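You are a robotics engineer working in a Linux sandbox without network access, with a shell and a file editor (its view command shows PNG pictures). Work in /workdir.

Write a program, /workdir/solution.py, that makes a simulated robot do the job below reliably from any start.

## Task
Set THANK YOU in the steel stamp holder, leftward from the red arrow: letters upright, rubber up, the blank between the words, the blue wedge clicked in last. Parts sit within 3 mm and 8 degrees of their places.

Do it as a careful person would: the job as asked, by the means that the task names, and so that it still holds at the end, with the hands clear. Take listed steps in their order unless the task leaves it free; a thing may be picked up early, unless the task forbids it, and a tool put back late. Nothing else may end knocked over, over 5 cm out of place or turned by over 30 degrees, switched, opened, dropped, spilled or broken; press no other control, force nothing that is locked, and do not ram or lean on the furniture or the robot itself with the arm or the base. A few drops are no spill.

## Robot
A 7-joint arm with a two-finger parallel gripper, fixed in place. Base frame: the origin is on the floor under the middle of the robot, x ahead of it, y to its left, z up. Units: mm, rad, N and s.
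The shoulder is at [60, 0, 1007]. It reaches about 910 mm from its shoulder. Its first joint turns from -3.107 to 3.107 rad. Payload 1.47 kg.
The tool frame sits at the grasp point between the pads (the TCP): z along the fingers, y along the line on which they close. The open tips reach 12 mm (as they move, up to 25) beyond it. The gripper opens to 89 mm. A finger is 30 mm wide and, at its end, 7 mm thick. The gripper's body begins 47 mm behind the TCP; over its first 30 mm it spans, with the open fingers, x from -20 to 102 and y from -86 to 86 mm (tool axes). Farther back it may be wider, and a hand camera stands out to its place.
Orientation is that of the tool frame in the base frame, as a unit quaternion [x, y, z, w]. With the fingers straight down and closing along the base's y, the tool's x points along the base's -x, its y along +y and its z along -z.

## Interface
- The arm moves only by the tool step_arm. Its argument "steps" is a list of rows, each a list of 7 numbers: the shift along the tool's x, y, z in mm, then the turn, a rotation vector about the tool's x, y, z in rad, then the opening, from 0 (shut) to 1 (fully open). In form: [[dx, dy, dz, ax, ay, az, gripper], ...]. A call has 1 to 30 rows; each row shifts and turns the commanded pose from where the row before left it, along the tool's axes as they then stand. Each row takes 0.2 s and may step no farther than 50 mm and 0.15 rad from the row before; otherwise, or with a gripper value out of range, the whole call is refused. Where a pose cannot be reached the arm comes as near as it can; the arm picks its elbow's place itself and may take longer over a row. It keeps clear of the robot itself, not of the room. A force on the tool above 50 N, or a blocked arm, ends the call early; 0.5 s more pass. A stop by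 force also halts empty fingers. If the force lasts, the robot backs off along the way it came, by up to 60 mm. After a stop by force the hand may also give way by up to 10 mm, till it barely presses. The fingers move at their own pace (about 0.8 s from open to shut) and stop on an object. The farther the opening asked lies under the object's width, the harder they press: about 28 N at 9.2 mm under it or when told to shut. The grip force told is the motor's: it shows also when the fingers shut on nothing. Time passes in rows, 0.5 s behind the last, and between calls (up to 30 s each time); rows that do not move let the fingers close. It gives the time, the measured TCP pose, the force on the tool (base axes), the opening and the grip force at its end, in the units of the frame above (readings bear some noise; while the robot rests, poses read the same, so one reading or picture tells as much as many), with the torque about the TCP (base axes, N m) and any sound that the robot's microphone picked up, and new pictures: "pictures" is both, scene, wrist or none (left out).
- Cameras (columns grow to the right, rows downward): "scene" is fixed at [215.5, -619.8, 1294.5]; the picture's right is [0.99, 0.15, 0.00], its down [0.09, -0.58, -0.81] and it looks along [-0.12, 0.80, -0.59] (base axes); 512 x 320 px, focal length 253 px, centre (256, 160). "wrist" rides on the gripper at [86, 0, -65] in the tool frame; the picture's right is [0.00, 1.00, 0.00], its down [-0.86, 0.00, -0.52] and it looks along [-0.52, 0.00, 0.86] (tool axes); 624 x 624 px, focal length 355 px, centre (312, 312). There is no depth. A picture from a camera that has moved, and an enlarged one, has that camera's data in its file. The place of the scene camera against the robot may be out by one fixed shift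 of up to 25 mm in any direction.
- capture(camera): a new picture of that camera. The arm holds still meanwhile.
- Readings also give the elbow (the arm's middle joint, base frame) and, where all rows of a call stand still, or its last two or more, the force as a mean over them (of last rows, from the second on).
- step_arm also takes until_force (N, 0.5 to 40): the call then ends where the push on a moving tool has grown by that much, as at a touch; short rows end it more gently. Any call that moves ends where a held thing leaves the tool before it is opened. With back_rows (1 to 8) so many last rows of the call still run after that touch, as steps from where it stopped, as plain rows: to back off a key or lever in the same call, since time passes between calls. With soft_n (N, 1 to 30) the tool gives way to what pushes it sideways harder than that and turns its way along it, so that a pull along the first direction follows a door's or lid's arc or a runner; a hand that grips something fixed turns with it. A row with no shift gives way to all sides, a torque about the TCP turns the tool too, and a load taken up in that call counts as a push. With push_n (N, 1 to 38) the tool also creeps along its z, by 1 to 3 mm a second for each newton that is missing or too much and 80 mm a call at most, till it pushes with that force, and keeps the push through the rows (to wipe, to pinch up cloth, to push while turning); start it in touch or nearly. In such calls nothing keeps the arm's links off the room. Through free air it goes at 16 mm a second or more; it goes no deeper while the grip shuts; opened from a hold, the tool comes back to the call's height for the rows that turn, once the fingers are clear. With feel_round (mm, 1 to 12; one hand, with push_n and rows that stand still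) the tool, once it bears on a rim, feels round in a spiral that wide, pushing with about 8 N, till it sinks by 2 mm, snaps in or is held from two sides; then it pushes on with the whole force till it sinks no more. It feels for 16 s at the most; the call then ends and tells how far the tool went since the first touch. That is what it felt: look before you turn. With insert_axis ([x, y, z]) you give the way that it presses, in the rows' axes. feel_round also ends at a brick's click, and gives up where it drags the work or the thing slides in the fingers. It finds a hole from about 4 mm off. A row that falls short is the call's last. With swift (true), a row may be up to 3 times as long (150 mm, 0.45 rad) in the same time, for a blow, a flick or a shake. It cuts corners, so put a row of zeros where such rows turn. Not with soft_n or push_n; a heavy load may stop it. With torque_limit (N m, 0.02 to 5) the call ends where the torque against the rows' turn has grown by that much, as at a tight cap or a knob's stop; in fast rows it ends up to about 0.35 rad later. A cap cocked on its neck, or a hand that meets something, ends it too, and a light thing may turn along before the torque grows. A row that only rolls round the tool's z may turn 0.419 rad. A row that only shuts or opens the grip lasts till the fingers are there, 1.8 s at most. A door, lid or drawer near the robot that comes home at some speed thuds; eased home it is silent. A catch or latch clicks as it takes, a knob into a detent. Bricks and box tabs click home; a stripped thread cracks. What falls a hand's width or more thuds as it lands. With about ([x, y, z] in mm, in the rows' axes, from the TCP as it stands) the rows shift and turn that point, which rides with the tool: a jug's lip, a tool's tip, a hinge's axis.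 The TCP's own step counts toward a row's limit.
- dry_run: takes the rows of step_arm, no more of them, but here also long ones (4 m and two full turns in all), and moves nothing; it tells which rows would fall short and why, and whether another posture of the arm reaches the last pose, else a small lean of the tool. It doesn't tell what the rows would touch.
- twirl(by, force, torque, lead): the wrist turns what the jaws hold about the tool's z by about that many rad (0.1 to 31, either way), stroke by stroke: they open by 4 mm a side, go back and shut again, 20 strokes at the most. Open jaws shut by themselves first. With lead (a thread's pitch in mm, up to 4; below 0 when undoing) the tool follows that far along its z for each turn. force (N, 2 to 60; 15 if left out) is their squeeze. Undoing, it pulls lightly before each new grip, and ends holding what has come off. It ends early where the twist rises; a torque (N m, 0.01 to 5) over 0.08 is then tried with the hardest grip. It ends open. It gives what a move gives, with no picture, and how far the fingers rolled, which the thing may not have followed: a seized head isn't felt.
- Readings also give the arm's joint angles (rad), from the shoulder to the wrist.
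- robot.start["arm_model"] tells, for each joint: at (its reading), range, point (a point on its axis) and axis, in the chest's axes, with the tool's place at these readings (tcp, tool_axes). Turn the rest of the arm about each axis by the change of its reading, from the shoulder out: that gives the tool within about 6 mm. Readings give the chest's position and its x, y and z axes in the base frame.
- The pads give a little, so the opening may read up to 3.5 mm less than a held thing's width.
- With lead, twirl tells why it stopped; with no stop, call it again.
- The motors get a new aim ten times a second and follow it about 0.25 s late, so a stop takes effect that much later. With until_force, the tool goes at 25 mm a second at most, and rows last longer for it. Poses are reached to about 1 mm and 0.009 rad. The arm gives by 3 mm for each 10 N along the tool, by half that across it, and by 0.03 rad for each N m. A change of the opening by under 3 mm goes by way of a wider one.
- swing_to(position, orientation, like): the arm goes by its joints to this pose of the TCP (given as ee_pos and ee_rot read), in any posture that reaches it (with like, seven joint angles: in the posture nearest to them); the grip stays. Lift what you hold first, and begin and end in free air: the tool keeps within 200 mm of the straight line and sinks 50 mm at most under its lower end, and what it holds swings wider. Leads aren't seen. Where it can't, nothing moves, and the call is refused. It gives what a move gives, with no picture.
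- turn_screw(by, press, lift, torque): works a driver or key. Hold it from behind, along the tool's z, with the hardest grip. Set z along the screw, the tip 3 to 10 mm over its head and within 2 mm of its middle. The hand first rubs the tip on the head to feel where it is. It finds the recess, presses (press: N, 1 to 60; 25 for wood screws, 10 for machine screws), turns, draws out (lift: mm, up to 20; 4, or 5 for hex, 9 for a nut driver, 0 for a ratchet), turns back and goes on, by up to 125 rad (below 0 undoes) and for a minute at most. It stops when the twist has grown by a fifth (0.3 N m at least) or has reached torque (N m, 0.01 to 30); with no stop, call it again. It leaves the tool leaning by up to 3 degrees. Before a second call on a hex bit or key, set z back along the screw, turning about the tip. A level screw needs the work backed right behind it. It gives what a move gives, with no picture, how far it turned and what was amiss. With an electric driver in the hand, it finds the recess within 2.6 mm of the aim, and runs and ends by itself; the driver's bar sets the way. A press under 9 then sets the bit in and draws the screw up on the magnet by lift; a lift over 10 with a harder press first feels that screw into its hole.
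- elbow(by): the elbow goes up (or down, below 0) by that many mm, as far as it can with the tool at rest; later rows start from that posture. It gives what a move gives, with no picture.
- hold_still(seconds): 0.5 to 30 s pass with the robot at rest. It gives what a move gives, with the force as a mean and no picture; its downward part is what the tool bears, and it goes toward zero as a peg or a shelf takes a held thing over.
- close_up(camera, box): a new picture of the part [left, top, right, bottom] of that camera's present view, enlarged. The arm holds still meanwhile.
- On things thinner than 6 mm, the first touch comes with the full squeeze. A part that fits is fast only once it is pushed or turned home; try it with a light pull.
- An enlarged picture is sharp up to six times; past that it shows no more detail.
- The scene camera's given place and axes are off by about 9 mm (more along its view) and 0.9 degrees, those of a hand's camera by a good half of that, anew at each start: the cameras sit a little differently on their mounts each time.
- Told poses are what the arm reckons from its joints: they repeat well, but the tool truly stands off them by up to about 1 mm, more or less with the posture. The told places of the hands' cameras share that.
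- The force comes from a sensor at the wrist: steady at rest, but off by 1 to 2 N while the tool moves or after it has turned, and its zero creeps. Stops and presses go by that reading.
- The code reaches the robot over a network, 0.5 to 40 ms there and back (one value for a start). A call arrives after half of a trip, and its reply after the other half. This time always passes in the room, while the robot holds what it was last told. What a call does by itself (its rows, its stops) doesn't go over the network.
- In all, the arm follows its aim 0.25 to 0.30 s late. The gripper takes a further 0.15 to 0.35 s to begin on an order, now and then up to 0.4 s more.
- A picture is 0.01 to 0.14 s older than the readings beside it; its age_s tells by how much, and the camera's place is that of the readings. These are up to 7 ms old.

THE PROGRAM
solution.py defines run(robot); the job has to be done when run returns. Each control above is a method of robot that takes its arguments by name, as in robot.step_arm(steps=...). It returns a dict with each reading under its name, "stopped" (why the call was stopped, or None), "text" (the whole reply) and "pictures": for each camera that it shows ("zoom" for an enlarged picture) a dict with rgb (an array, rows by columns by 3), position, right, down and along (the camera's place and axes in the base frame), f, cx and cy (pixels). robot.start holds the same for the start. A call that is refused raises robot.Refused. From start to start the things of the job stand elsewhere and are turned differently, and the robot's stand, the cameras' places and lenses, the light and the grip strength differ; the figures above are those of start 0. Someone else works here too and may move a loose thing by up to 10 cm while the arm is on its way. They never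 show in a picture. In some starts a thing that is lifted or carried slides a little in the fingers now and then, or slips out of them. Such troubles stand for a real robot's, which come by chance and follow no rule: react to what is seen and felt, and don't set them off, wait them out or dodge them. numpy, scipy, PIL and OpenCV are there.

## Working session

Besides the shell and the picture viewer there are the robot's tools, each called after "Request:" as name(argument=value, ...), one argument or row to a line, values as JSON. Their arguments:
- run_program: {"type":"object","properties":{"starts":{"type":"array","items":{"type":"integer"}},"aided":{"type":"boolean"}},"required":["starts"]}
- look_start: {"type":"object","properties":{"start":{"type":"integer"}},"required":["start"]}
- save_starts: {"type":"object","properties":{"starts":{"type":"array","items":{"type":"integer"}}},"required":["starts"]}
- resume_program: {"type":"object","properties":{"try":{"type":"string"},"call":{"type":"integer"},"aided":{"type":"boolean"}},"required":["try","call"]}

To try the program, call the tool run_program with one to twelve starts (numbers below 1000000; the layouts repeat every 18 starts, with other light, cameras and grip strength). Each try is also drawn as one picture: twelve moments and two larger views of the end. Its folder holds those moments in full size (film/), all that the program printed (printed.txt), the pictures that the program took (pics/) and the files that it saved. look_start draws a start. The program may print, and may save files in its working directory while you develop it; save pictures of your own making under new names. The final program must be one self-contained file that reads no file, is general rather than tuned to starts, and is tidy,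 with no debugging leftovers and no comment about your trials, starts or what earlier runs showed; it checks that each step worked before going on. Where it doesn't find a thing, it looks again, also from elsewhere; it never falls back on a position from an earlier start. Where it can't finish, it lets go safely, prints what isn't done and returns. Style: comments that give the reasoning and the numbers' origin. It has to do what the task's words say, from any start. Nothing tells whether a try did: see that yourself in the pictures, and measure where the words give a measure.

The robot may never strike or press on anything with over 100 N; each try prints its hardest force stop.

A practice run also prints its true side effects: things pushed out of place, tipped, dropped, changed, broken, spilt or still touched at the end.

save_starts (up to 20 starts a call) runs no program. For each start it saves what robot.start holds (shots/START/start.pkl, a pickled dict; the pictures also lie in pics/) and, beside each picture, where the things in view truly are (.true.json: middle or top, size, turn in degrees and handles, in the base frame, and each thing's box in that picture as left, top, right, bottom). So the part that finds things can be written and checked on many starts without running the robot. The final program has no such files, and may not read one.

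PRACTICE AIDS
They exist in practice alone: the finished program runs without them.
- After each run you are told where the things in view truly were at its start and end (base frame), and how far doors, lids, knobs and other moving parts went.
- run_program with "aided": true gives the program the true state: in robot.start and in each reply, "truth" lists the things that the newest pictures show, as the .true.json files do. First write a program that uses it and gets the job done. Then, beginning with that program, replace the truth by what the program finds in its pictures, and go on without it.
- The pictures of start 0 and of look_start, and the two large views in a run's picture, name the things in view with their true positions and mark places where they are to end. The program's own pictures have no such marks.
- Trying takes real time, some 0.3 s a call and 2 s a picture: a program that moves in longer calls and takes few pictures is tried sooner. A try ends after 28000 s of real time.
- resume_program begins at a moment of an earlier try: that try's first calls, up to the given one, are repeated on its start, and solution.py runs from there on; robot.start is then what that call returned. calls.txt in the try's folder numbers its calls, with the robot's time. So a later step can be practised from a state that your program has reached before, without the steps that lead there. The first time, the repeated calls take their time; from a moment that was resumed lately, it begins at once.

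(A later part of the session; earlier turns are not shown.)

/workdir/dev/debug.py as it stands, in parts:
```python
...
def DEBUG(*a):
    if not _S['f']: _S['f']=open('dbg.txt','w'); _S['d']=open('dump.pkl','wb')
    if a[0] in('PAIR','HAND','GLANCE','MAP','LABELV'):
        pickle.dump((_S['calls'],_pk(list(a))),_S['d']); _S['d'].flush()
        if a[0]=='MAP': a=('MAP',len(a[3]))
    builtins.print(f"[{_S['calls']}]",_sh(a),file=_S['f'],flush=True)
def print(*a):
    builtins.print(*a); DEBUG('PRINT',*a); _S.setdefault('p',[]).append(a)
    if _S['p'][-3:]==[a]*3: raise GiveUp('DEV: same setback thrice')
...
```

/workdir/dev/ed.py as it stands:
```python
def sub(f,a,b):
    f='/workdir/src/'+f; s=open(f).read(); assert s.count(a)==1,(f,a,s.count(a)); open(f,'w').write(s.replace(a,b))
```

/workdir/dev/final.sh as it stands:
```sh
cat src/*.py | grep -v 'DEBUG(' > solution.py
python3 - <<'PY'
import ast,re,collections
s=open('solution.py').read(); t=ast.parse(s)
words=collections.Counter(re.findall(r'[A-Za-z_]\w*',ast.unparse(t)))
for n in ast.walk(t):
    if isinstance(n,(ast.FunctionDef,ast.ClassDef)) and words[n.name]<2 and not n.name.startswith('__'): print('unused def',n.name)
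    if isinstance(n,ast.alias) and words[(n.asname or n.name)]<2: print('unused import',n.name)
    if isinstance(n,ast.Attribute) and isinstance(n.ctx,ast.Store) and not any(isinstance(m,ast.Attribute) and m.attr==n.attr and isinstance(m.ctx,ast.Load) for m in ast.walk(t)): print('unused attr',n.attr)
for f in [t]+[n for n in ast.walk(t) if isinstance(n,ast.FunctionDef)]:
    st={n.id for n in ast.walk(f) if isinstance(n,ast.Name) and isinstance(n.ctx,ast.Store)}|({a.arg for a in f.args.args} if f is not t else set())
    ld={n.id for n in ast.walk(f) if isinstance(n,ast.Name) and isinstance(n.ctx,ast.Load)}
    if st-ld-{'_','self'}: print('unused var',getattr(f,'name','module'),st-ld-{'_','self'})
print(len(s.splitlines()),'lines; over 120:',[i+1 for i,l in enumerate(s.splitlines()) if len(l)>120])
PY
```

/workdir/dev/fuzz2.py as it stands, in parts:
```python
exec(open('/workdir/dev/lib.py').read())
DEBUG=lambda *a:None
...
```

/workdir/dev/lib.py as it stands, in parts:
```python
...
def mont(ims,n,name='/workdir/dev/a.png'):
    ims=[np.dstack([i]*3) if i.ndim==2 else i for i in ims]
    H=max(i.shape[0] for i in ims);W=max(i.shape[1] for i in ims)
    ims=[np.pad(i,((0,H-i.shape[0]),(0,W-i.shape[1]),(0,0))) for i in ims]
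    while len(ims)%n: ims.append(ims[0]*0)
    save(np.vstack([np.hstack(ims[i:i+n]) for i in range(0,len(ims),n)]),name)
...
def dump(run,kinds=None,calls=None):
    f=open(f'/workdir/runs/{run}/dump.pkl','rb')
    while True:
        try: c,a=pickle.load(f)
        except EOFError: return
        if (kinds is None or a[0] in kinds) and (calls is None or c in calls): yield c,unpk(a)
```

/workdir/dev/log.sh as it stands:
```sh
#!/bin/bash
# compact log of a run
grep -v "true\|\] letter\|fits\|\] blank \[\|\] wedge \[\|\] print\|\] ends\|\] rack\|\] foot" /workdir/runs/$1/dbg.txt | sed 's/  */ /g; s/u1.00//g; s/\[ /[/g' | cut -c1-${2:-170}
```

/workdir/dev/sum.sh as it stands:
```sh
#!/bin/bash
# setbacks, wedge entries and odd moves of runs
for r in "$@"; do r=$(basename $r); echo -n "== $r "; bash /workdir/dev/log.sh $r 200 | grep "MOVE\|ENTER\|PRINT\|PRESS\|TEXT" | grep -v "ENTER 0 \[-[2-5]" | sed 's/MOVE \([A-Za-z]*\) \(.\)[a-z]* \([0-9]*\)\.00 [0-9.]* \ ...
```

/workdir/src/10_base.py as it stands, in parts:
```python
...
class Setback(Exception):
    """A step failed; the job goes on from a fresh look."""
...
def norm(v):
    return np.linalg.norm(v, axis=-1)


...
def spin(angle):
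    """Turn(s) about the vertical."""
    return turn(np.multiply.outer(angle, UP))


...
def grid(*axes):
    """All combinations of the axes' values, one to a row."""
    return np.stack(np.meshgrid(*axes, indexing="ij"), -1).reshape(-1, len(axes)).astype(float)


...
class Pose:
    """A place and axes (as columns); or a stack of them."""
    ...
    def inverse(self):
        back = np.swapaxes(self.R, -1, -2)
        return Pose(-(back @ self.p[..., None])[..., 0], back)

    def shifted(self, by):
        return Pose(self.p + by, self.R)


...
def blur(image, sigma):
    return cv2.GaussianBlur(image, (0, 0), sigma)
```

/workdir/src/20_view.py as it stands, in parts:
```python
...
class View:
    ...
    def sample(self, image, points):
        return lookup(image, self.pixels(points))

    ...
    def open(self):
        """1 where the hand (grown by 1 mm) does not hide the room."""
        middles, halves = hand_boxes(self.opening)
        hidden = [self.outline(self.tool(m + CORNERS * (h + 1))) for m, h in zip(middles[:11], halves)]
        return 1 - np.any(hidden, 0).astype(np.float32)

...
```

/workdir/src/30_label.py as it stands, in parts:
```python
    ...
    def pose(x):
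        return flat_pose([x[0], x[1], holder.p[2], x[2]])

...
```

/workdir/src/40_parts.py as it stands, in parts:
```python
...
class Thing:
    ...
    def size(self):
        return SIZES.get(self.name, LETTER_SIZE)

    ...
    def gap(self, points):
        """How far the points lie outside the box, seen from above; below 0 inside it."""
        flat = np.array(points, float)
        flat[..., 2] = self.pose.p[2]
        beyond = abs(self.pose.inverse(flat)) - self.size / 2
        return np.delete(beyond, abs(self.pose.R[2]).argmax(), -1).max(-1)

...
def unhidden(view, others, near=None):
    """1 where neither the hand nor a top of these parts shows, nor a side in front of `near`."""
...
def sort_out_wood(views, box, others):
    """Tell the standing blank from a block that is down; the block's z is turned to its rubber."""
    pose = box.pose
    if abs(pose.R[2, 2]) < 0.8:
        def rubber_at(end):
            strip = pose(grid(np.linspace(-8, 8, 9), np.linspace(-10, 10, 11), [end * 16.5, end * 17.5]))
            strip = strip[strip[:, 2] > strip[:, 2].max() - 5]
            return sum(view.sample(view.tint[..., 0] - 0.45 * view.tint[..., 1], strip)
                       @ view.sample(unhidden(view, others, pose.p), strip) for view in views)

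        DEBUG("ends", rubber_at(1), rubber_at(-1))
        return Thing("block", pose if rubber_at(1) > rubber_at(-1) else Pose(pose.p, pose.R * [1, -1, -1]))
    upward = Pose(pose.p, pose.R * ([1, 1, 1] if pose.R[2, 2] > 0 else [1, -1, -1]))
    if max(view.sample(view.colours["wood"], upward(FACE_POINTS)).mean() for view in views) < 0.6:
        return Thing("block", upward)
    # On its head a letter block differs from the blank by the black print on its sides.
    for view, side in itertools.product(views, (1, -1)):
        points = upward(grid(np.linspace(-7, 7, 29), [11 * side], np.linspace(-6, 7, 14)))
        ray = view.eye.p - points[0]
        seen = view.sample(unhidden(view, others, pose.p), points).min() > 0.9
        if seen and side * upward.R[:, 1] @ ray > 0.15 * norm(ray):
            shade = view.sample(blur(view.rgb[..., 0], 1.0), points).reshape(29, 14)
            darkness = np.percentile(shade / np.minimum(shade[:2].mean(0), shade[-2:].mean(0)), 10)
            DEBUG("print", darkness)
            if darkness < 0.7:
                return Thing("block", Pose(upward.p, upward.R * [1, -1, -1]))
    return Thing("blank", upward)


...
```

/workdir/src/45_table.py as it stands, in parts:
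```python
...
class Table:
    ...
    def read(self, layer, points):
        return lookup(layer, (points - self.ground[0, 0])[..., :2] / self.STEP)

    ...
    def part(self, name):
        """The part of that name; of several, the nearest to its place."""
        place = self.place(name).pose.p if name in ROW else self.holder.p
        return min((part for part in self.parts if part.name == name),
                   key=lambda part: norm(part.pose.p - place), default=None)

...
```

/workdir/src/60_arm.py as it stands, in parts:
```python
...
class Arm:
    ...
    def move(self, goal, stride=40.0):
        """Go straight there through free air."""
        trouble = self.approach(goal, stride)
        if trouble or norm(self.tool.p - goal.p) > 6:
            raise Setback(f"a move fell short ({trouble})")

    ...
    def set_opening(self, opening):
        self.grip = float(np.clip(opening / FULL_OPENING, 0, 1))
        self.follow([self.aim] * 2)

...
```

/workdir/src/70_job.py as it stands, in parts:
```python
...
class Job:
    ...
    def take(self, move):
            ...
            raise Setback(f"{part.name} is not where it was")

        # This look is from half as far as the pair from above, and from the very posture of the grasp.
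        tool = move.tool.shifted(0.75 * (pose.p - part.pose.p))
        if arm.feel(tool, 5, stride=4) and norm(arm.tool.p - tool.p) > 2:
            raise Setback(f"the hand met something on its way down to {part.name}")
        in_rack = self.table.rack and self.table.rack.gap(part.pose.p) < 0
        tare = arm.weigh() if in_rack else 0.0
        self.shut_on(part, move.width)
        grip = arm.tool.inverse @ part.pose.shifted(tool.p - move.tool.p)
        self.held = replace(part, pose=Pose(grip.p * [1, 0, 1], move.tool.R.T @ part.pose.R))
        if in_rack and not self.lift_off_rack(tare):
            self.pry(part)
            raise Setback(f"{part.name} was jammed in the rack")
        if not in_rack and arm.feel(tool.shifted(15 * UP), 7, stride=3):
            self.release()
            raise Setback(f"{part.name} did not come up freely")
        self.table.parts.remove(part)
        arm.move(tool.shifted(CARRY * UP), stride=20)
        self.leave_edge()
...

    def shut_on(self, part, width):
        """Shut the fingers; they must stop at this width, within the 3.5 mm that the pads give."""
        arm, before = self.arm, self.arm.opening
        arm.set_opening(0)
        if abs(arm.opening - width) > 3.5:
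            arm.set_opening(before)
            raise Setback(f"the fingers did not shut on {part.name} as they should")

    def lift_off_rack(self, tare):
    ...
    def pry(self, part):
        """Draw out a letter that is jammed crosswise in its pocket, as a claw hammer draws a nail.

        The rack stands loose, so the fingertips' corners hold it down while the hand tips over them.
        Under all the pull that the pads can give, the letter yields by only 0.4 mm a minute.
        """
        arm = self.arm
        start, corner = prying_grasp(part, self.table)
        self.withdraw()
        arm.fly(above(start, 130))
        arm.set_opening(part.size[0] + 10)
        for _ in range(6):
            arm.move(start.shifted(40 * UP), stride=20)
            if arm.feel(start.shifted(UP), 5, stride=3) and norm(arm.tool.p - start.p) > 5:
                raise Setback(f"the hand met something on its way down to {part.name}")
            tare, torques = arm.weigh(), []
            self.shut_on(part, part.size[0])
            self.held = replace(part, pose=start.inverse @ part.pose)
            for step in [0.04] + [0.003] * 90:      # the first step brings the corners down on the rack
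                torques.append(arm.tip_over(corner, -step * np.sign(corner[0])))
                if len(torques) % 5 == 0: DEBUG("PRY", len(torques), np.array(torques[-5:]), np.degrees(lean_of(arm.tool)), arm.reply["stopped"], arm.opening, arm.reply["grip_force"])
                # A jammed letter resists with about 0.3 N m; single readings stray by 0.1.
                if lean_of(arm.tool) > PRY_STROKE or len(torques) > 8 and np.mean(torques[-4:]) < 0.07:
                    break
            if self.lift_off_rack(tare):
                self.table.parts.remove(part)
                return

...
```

```bash
cd /workdir && cat > dev/t20.py <<'E'
exec(open('/workdir/dev/lib.py').read())
ims=[];got={}
for run in ['054_start59','054_start60','054_start61','054_start63','054_start67','054_start75']:
    for c,a in dump(run,['PAIR']):
        for p in a[3]:
            if p.pose.p[2]>779 or abs(p.pose.R[2,2])<.9 or p.name=='wedge': continue
            for v in a[1]:
                for side in (1,-1):
                    pts=p.pose(np.stack(np.broadcast_arrays(np.linspace(-10,10,101)[None],11*side,np.linspace(18,-18,181)[:,None]),-1).reshape(-1,3)).reshape(181,101,3)
                    ray=v.eye.p-pts[90,50]; cs=side*p.pose.R[:,1]@ray/norm(ray)
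                    k=(p.name,side,run)
                    if cs>0.15 and k not in got:
                        got[k]=1
                        im=np.ascontiguousarray((v.sample(v.rgb,pts)*1.6).clip(0,255).astype(np.uint8)); cv2.putText(im,f'{p.name}{side} {cs:.2f}',(2,178),0,.4,(255,255,0)); ims.append(im)
mont(ims[:64],16)
E
python3 dev/t20.py
```

```text
(no output)
```

View /workdir/dev/a.png

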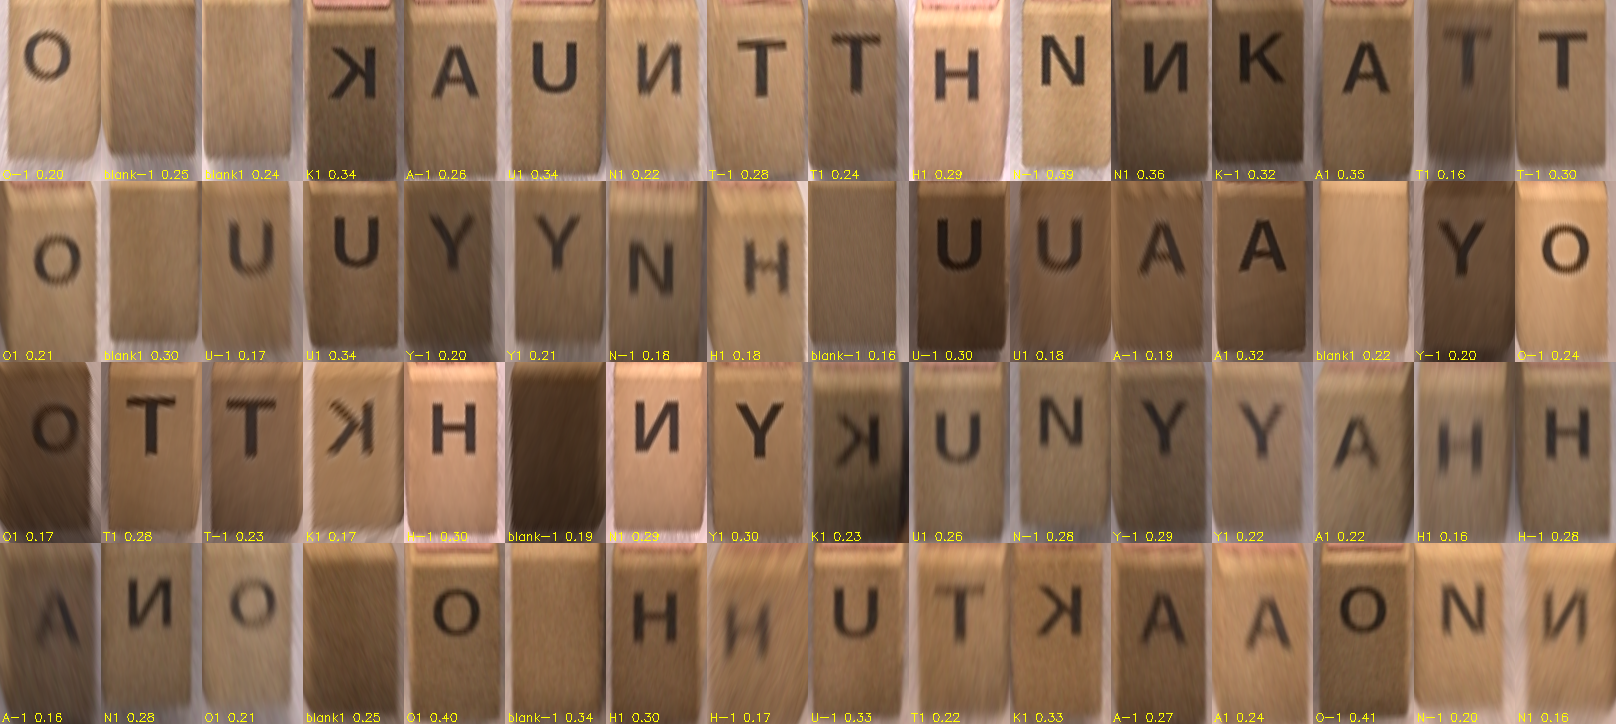

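```bash
cd /workdir && cat > dev/t21.py <<'E'
exec(open('/workdir/dev/lib.py').read())
import collections
res=collections.defaultdict(list)
for r in sorted(glob.glob('runs/04[0-9]_*/dump.pkl')+glob.glob('runs/05*/dump.pkl')):
    run=r.split('/')[1]
    for c,a in dump(run,['PAIR']):
        for p in a[3]:
            if abs(p.pose.R[2,2])<.9 or p.name not in('blank','block'): continue
            if p.name=='block' and p.pose.R[2,2]>0: continue
            pose=p.pose; others=[q for q in a[3]+a[4].parts if q.gap(pose.p)>0]
            upward = Pose(pose.p, pose.R * ([1, 1, 1] if pose.R[2, 2] > 0 else [1, -1, -1]))
            o=[]
            for view, side in itertools.product(a[1], (1, -1)):
                points = upward(grid(np.linspace(-7, 7, 29), [11 * side], np.linspace(-10, 3, 14)))
                ray = view.eye.p - points[0]
                seen = view.sample(unhidden(view, others, pose.p), points).min() > 0.9
                if seen and side * upward.R[:, 1] @ ray > 0.15 * norm(ray):
                    shade = view.sample(blur(view.rgb[..., 0], 1.0), points).reshape(29, 14)
                    o.append(np.percentile(shade / np.minimum(shade[:2].mean(0), shade[-2:].mean(0)), [3,5,10]))
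            if o: res[p.name].append((*np.min(o,0).round(2),run,c,round(pose.p[2])))
for k,v in res.items():
    v.sort(); print(k,len(v))
    if k=='blank':
        print([x for x in v if x[3]=='054_start60' and x[0]<.85]); v=[x for x in v if x[3]!='054_start60']
        for x in v[:10]: print(x)
    else:
        for x in v[-6:]: print(x)
E
python3 dev/t21.py
```

```text
blank 302
[(0.43, 0.44, 0.5, '054_start60', 195, 775), (0.43, 0.44, 0.52, '054_start60', 346, 775), (0.43, 0.45, 0.53, '054_start60', 500, 775), (0.43, 0.45, 0.56, '054_start60', 183, 775), (0.43, 0.45, 0.61, '054_start60', 428, 775), (0.44, 0.45, 0.47, '054_start60', 512, 775), (0.44, 0.45, 0.5, '054_start60', 596, 775), (0.44, 0.45, 0.52, '054_start60', 402, 775), (0.44, 0.45, 0.52, '054_start60', 448, 775), (0.44, 0.45, 0.52, '054_start60', 532, 775), (0.44, 0.45, 0.52, '054_start60', 580, 775), (0.44, 0.45, 0.55, '054_start60', 460, 775), (0.44, 0.45, 0.58, '054_start60', 358, 775), (0.44, 0.45, 0.59, '054_start60', 520, 775), (0.44, 0.45, 0.66, '054_start60', 604, 775), (0.44, 0.46, 0.56, '054_start60', 159, 775), (0.44, 0.46, 0.59, '054_start60', 472, 775), (0.44, 0.46, 0.65, '054_start60', 556, 775), (0.44, 0.46, 0.68, '054_start60', 410, 775), (0.45, 0.45, 0.52, '054_start60', 334, 775), (0.45, 0.45, 0.59, '054_start60', 123, 775), (0.45, 0.45, 0.63, '054_start60', 370, 775), (0.45, 0.45, 0.67, '054_start60', 382, 775), (0.45, 0.46, 0.5, '054_start60', 298, 775), (0.45, 0.46, 0.52, '054_start60', 207, 775), (0.45, 0.46, 0.52, '054_start60', 322, 775), (0.45, 0.46, 0.57, '054_start60', 147, 775), (0.45, 0.46, 0.58, '054_start60', 544, 775), (0.45, 0.46, 0.61, '054_start60', 286, 775), (0.45, 0.46, 0.63, '054_start60', 171, 775), (0.45, 0.46, 0.65, '054_start60', 139, 775), (0.45, 0.46, 0.66, '054_start60',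 274, 775), (0.45, 0.46, 0.68, '054_start60', 111, 775), (0.45, 0.47, 0.57, '054_start60', 231, 775), (0.45, 0.47, 0.57, '054_start60', 310, 775), (0.46, 0.46, 0.57, '054_start60', 247, 775), (0.46, 0.47, 0.57, '054_start60', 568, 775), (0.46, 0.47, 0.61, '054_start60', 223, 775), (0.47, 0.47, 0.65, '054_start60', 484, 775), (0.55, 0.7, 0.85, '054_start60', 107, 775)]
(0.72, 0.76, 0.86, '050_start55', 616, 775)
(0.73, 0.76, 0.86, '050_start55', 538, 775)
(0.92, 0.93, 0.94, '050_start54', 36, 775)
(0.92, 0.93, 0.94, '050_start54', 438, 775)
(0.93, 0.93, 0.94, '054_start67', 668, 777)
(0.93, 0.94, 0.95, '054_start59', 712, 776)
(0.93, 0.94, 0.95, '054_start59', 855, 776)
(0.93, 0.94, 0.96, '050_start55', 620, 783)
(0.93, 0.94, 0.96, '050_start56', 882, 782)
(0.93, 0.94, 0.97, '050_start55', 1000, 783)
block 2
(0.34, 0.37, 0.41, '050_start55', 608, 775)
(0.34, 0.37, 0.42, '050_start55', 628, 775)
```

```bash
cd /workdir && python3 - <<'E'
exec(open('dev/ed.py').read())
sub('40_parts.py','''    # On its head a letter block differs from the blank by the black print on its sides.
''','''    # On its head a letter block differs from the blank by the black print on its sides, 7 to 18 mm up.
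''')
sub('40_parts.py','np.linspace(-6, 7, 14)','np.linspace(-10, 3, 14)')
sub('40_parts.py','shade[-2:].mean(0)), 10)','shade[-2:].mean(0)), 3)')
sub('40_parts.py','''            if darkness < 0.7:
''','''            if darkness < 0.8:      # bare wood stays above 0.9
''')
sub('70_job.py','''        self.shut_on(part, move.width)
        grip = arm.tool.inverse @ part.pose.shifted(tool.p - move.tool.p)
        self.held = replace(part, pose=Pose(grip.p * [1, 0, 1], move.tool.R.T @ part.pose.R))
''','''        # Lying half hidden, a block's 18 and 22 mm sides are easily mistaken; the fingers tell them apart.
        doubtful = part.name in ("block", "blank") and not move.final and move.width in part.size[:2]
        width = self.shut_on(part, part.size[:2] if doubtful else [move.width])
        axes = part.pose.R @ spin(np.pi / 2 * (width != move.width))
        grip = arm.tool.inverse(part.pose.p + tool.p - move.tool.p)
        self.held = replace(part, pose=Pose(grip * [1, 0, 1], move.tool.R.T @ axes))
''')
sub('70_job.py','''    def shut_on(self, part, width):
        """Shut the fingers; they must stop at this width, within the 3.5 mm that the pads give."""
        arm, before = self.arm, self.arm.opening
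        arm.set_opening(0)
        if abs(arm.opening - width) > 3.5:
            arm.set_opening(before)
            raise Setback(f"the fingers did not shut on {part.name} as they should")
''','''    def shut_on(self, part, widths):
        """Shut the fingers; returns at which of these widths they stopped, within the pads' give of 3.5 mm."""
        arm, before = self.arm, self.arm.opening
        arm.set_opening(0)
        width = min(widths, key=lambda width: abs(arm.opening - width))
        DEBUG("SHUT", part.name, widths, arm.opening)
        if abs(arm.opening - width) > 3.5:
            arm.set_opening(before)
            raise Setback(f"the fingers did not shut on {part.name} as they should")
        return width
''')
sub('70_job.py','self.shut_on(part, part.size[0])','self.shut_on(part, part.size[:1])')
E
cat dev/debug.py; sed -n 775,786p runs/054_start61/calls.txt; grep -c REFUSED runs/054_start61/dbg.txt;  grep -n "REFUSED" runs/054_start61/dbg.txt | cut -c1-40 | tail -3; bash dev/log.sh 054_start60 150 | sed -n 18,32p;  sed -n 100,108p runs/054_start60/calls.txt
```

```text
import pickle, time, builtins, traceback
np.set_printoptions(precision=2,suppress=True,linewidth=200,legacy='1.25')
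_S=dict(f=None,n=0,calls=0,dump=[],truth={})
def _draw(v,things):
    im=np.ascontiguousarray(v.rgb.astype(np.uint8))
    for t in things:
        px=v.pixels(t.corners())
        for i,j in itertools.combinations(range(8),2):
            if (CORNERS[i]!=CORNERS[j]).sum()==1: cv2.line(im,tuple((px[i]*16).astype(int).tolist()),tuple((px[j]*16).astype(int).tolist()),(0,255,0) if CORNERS[i,2]+CORNERS[j,2]==2 else (0,255,255),1,cv2.LINE_AA,4)
        cv2.putText(im,t.name,tuple(px.max(0).astype(int).tolist()),0,.5,(255,255,0))
    return im
def _pk(x):
    if isinstance(x,View): return ('View',dict(rgb=cv2.imencode('.png',x.rgb.astype(np.uint8))[1],f=x.f,cx=x.middle[0]+.5,cy=x.middle[1]+.5,position=x.told.p,right=x.told.R[:,0],down=x.told.R[:,1],along=x.told.R[:,2]),_pk(x.tool),x.opening,_pk(x.told.inverse@x.eye),x.white)
    if isinstance(x,Pose): return ('Pose',x.p,x.R)
    if isinstance(x,Thing): return ('Thing',x.name,_pk(x.pose))
    if isinstance(x,Table): return ('Table',_pk(x.holder),_pk(x.rack),_pk(x.parts))
    if isinstance(x,list): return [_pk(y) for y in x]
    return x
def _sh(x):
    if isinstance(x,(View,Table)): return ''
    if isinstance(x,Thing): return f'{x.name}{x.pose.p.round(1)}y{np.degrees(bearing(x.pose.R[:,0])):.0f}u{x.pose.R[2,2]:.2f}'
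    if isinstance(x,(list,tuple)): return ' '.join(_sh(y) for y in x)
    if isinstance(x,float): return f'{x:.2f}'
    return str(x)
def DEBUG(*a):
    if not _S['f']: _S['f']=open('dbg.txt','w'); _S['d']=open('dump.pkl','wb')
    if a[0] in('PAIR','HAND','GLANCE','MAP','LABELV'):
        pickle.dump((_S['calls'],_pk(list(a))),_S['d']); _S['d'].flush()
        if a[0]=='MAP': a=('MAP',len(a[3]))
    builtins.print(f"[{_S['calls']}]",_sh(a),file=_S['f'],flush=True)
def print(*a):
    builtins.print(*a); DEBUG('PRINT',*a); _S.setdefault('p',[]).append(a)
    if _S['p'][-3:]==[a]*3: raise GiveUp('DEV: same setback thrice')
class Spy:
    def __init__(s,r): s.r=r; s.start=r.start if 'wrist' in r.start['pictures'] else {**r.start,'pictures':r.capture(camera='wrist')['pictures']}; s.Refused=r.Refused
    def __getattr__(s,n):
        def f(**k):
            _S['calls']+=1
            try: o=getattr(s.r,n)(**k)
            except s.Refused as e: DEBUG('REFUSED',n,str(e)[:150]); raise
            if o.get('stopped') and 'until_force' not in k: DEBUG('STOP',n,o['stopped'])
            elif o.get('stopped') and 'push' not in o['stopped'] and 'force' not in o['stopped']: DEBUG('STOP',n,o['stopped'])
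            for l in o['text'].splitlines():
                if l.startswith('heard') or 'out of reach' in l or 'fall short' in l: DEBUG('TEXT',n,l[:200])
            for t in o.get('truth',[]):
                if 'block' in t['name'] or 'wedge' in t['name'] or 'stamp' in t['name']:
                    k=(t['centre'],t['yaw'],t['tilt'])
                    if _S['truth'].get(t['name'])!=k: DEBUG('   true',t['name'],k)
                    _S['truth'][t['name']]=k
            return o
        return f
_run=run
def run(robot):
    t=time.process_time()
    try: _run(Spy(robot))
    except Exception: DEBUG(traceback.format_exc()); raise
    finally: DEBUG('CPU',time.process_time()-t)
775 1101.9 s swing_to
776 1101.9 s close_up
777 1107.2 s swing_to
778 1107.2 s close_up
779 1110.0 s swing_to
780 1110.0 s close_up
781 1114.8 s swing_to
782 1114.8 s close_up
783 1116.7 s swing_to
784 1116.8 s close_up
785 1123.0 s swing_to
786 1124.5 s step_arm
0
[88] LABEL [1.03 0.26 0. ] -44.72
[89] HAND T[538.1 335.3 849.9]y-45 [-0.5 0.7 -0.69] -0.83 22.10
[89] ROOM [4.71]
[90] PRINT DROP T insert
[91] PRINT Looking again: a move fell short (dropped 1).
[103] MAP 27
[107] PAIR [545.23 393.52 759.21] blank[588.2 403.6 775.2]y136 
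[107] ROW 2 
[111] PAIR [588.23 403.57 759.21] blank[587.4 403. 775.2]y135 
[115] PAIR [581.62 84.96 759.21] blank[581.6 85.1 775.2]y48 
[119] PAIR [460.56 452.46 759.21] 
[119] ROW 2 
[123] PAIR [587.36 403.03 759.21] blank[587.5 403. 775.2]y136 
[127] PAIR [581.58 85.1 759.21] blank[581.7 85.2 775.2]y48 
[131] PAIR [483.38 127.68 759.21] 
100 117.8 s swing_to
101 117.9 s capture
102 120.0 s swing_to
103 120.1 s capture
104 123.2 s swing_to
105 123.2 s close_up
106 124.8 s swing_to
107 124.8 s close_up
108 127.2 s swing_to
```

```bash
cd /workdir && cat src/*.py dev/debug.py > solution.py
```

```text
(no output)
```

Request:
resume_program(
  try="054_start60",
  call=107,
  aided=true,
)

```text
start 60: the program ran to its end; ended at 891 s after 476 calls; force stops 0; side effects: none; picture: runs/055_start60/film.png
truly, at the start (base frame, mm): letter t block middle [468.0, 251.0, 777.0], turned -119.0 degrees; letter h block middle [472.0, 197.0, 777.0], turned -57.0 degrees; letter a block middle [498.0, 300.0, 777.0], turned -165.0 degrees; letter n block middle [803.0, 93.0, 777.0], turned -38.0 degrees; letter k block middle [776.0, 58.0, 777.0], turned -132.0 degrees; blank stamp block middle [581.0, 85.0, 776.0], turned 48.0 degrees; letter y block middle [658.0, 13.0, 777.0], turned 36.0 degrees; letter o block middle [407.0, 331.0, 777.0], turned 150.0 degrees; letter u block middle [693.0, -16.0, 777.0], turned 12.0 degrees; blue wedge middle [816.0, 128.0, 767.0], turned 35.0 degrees; letter f block middle [546.0, 215.0, 785.0], turned -45.0 degrees; steel stamp holder middle [488.0, 417.0, 769.0], turned -45.0 degrees; letter e block middle [658.0, 191.0, 785.0], turned -45.0 degrees; letter l block middle [667.0, 269.0, 785.0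], turned -45.0 degrees; letter stamp rack middle [658.0, 191.0, 767.0], turned -45.0 degrees
truly, at the end (base frame, mm): letter t block middle [548.0, 364.0, 783.0], turned -45.0 degrees; letter h block middle [535.0, 377.0, 783.0], turned 135.0 degrees; letter a block middle [522.0, 390.0, 783.0], turned -45.0 degrees; letter n block middle [510.0, 402.0, 783.0], turned -45.0 degrees; letter k block middle [497.0, 415.0, 783.0], turned -45.0 degrees; blank stamp block middle [484.0, 428.0, 782.0], turned 135.0 degrees; letter y block middle [472.0, 441.0, 783.0], turned -45.0 degrees; letter o block middle [458.0, 453.0, 783.0], turned 135.0 degrees; letter u block middle [446.0, 467.0, 783.0], turned -45.0 degrees; blue wedge middle [433.0, 479.0, 784.0], turned 134.0 degrees; steel stamp holder middle [488.0, 417.0, 769.0], turned -45.0 degrees; letter f block middle [546.0, 215.0, 785.0], turned -45.0 degrees; letter l block middle [667.0, 269.0, 785.0], turned -45.0 degrees; letter e block middle [658.0, 191.0, 785.0], turned -45.0 degrees; letter stamp rack middle [658.0, 191.0, 767.0], turned -45.0 degrees; bread tile middle [693.0, 563.0, 762.0], turned -46.0 degrees
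truly, parts that move: inner tile bottom flap turns from 180 (shut) to 0 (open) degrees: 12.1 at the start, 12.1 to 12.1 on the way, 12.1 at the end; inner tile left flap turns from 180 (shut) to 0 (open) degrees: 16.1 at the start, 16.1 to 16.1 on the way, 16.1 at the end
THANK YOU is set and the wedge has clicked in.
```

Request:
resume_program(
  try="054_start61",
  call=784,
  aided=true,
)

```text
start 61: the program ran to its end; ended at 1427 s after 195 calls; force stops 0; side effects: none; picture: runs/056_start61/film.png
truly, at the start (base frame, mm): letter t block middle [432.0, 239.0, 777.0], turned -157.0 degrees; letter h block middle [528.0, 281.0, 769.0], turned 129.0 degrees; letter a block middle [471.0, 69.0, 777.0], turned 23.0 degrees; letter n block middle [543.0, 77.0, 785.0], turned -45.0 degrees; letter k block middle [590.0, -55.0, 777.0], turned 92.0 degrees; blank stamp block middle [504.0, 37.0, 776.0], turned -42.0 degrees; letter y block middle [650.0, -69.0, 777.0], turned 129.0 degrees; letter o block middle [535.0, -10.0, 777.0], turned -29.0 degrees; letter u block middle [735.0, 42.0, 777.0], turned -159.0 degrees; blue wedge middle [720.0, -40.0, 778.0], turned 79.0 degrees; letter f block middle [475.0, 144.0, 785.0], turned -45.0 degrees; letter e block middle [587.0, 120.0, 785.0], turned -45.0 degrees; letter stamp rack middle [587.0, 120.0, 767.0], turned -45.0 degrees
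truly, at the end (base frame, mm): letter t block middle [477.0, 293.0, 783.0], turned -45.0 degrees; letter h block middle [465.0, 306.0, 783.0], turned 135.0 degrees; letter a block middle [452.0, 319.0, 783.0], turned -45.0 degrees; letter n block middle [439.0, 332.0, 783.0], turned 135.0 degrees; letter k block middle [426.0, 344.0, 783.0], turned -45.0 degrees; blank stamp block middle [414.0, 357.0, 782.0], turned 135.0 degrees; letter y block middle [401.0, 370.0, 783.0], turned -45.0 degrees; letter o block middle [388.0, 383.0, 783.0], turned -45.0 degrees; letter u block middle [376.0, 395.0, 783.0], turned -45.0 degrees; blue wedge middle [363.0, 408.0, 784.0], turned -45.0 degrees; steel stamp holder middle [417.0, 347.0, 769.0], turned -45.0 degrees; letter f block middle [475.0, 144.0, 785.0], turned -45.0 degrees; letter l block middle [597.0, 198.0, 785.0], turned -45.0 degrees; letter e block middle [586.0, 120.0, 785.0], turned -45.0 degrees; letter stamp rack middle [587.0, 120.0, 767.0], turned -45.0 degrees; grey craft mat middle [672.0, 460.0, 761.0], turned -45.0 degrees
truly, parts that move: outer tile bottom flap turns from 180 (shut) to 0 (open) degrees: 10.1 at the start, 10.1 to 10.1 on the way, 10.1 at the end; inner tile bottom flap turns from 180 (shut) to 0 (open) degrees: 12.1 at the start, 12.1 to 12.1 on the way, 12.1 at the end; inner tile left flap turns from 180 (shut) to 0 (open) degrees: 16.1 at the start, 16.1 to 16.1 on the way, 16.1 at the end
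THANK YOU is set and the wedge has clicked in.
```

```bash
cd /workdir && bash dev/sum.sh runs/055* runs/056*; grep -h SHUT runs/05[56]*/dbg.txt | cut -c1-60 | tr '\n' ';'; bash dev/final.sh; cp solution.py dev/final_v2.py
```

```text
== 055_start60 |block F22p50 |block F22p62 |T |H |A |N T22p14 |K T22p-14 |blank |Y |O |U |wedge F36p-28 |wedge F22p62 |wedge snap E 0 [-0.0 0.6 0.4] 1 PRESS 10 [-0.2 0.1 -10.9 ] -0.3 0.0 0.7 THANK YOU is set and the wedge has clicked i 
== 056_start61 |block F22p0 |block F18p56 |O |U |wedge snap E 0 [0.9 0.4 -0.2] 1 PRESS 10 [-0.1 0.7 -11.3] -0.3 -0.2 0.6 THANK YOU is set and the wedge has clicked i 
[89] SHUT block [18. 22.] 22.10;[110] SHUT block [18. 22.] 22.10;[131] SHUT T 22.00 22.10;[159] SHUT H 22.00 22.10;[187] SHUT A 22.00 22.10;[215] SHUT N 22.00 22.10;[243] SHUT K 22.00 22.10;[272] SHUT blank 22.00 22.10;[300] SHUT Y 22.00 22.10;[328] SHUT O 22.00 22.10;[356] SHUT U 22.00 22.10;[391] SHUT wedge 36.00 36.00;[420] SHUT wedge 22.00 22.10;[449] SHUT wedge 22.00 22.10;[65] SHUT block [18. 22.] 17.90;[84] SHUT block [18. 22.] 17.90;[105] SHUT O 22.00 22.10;[133] SHUT U 22.00 22.10;[165] SHUT wedge 22.00 22.10;unused def run
unused var module {'STEP', 'R'}
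1758 lines; over 120: []
```

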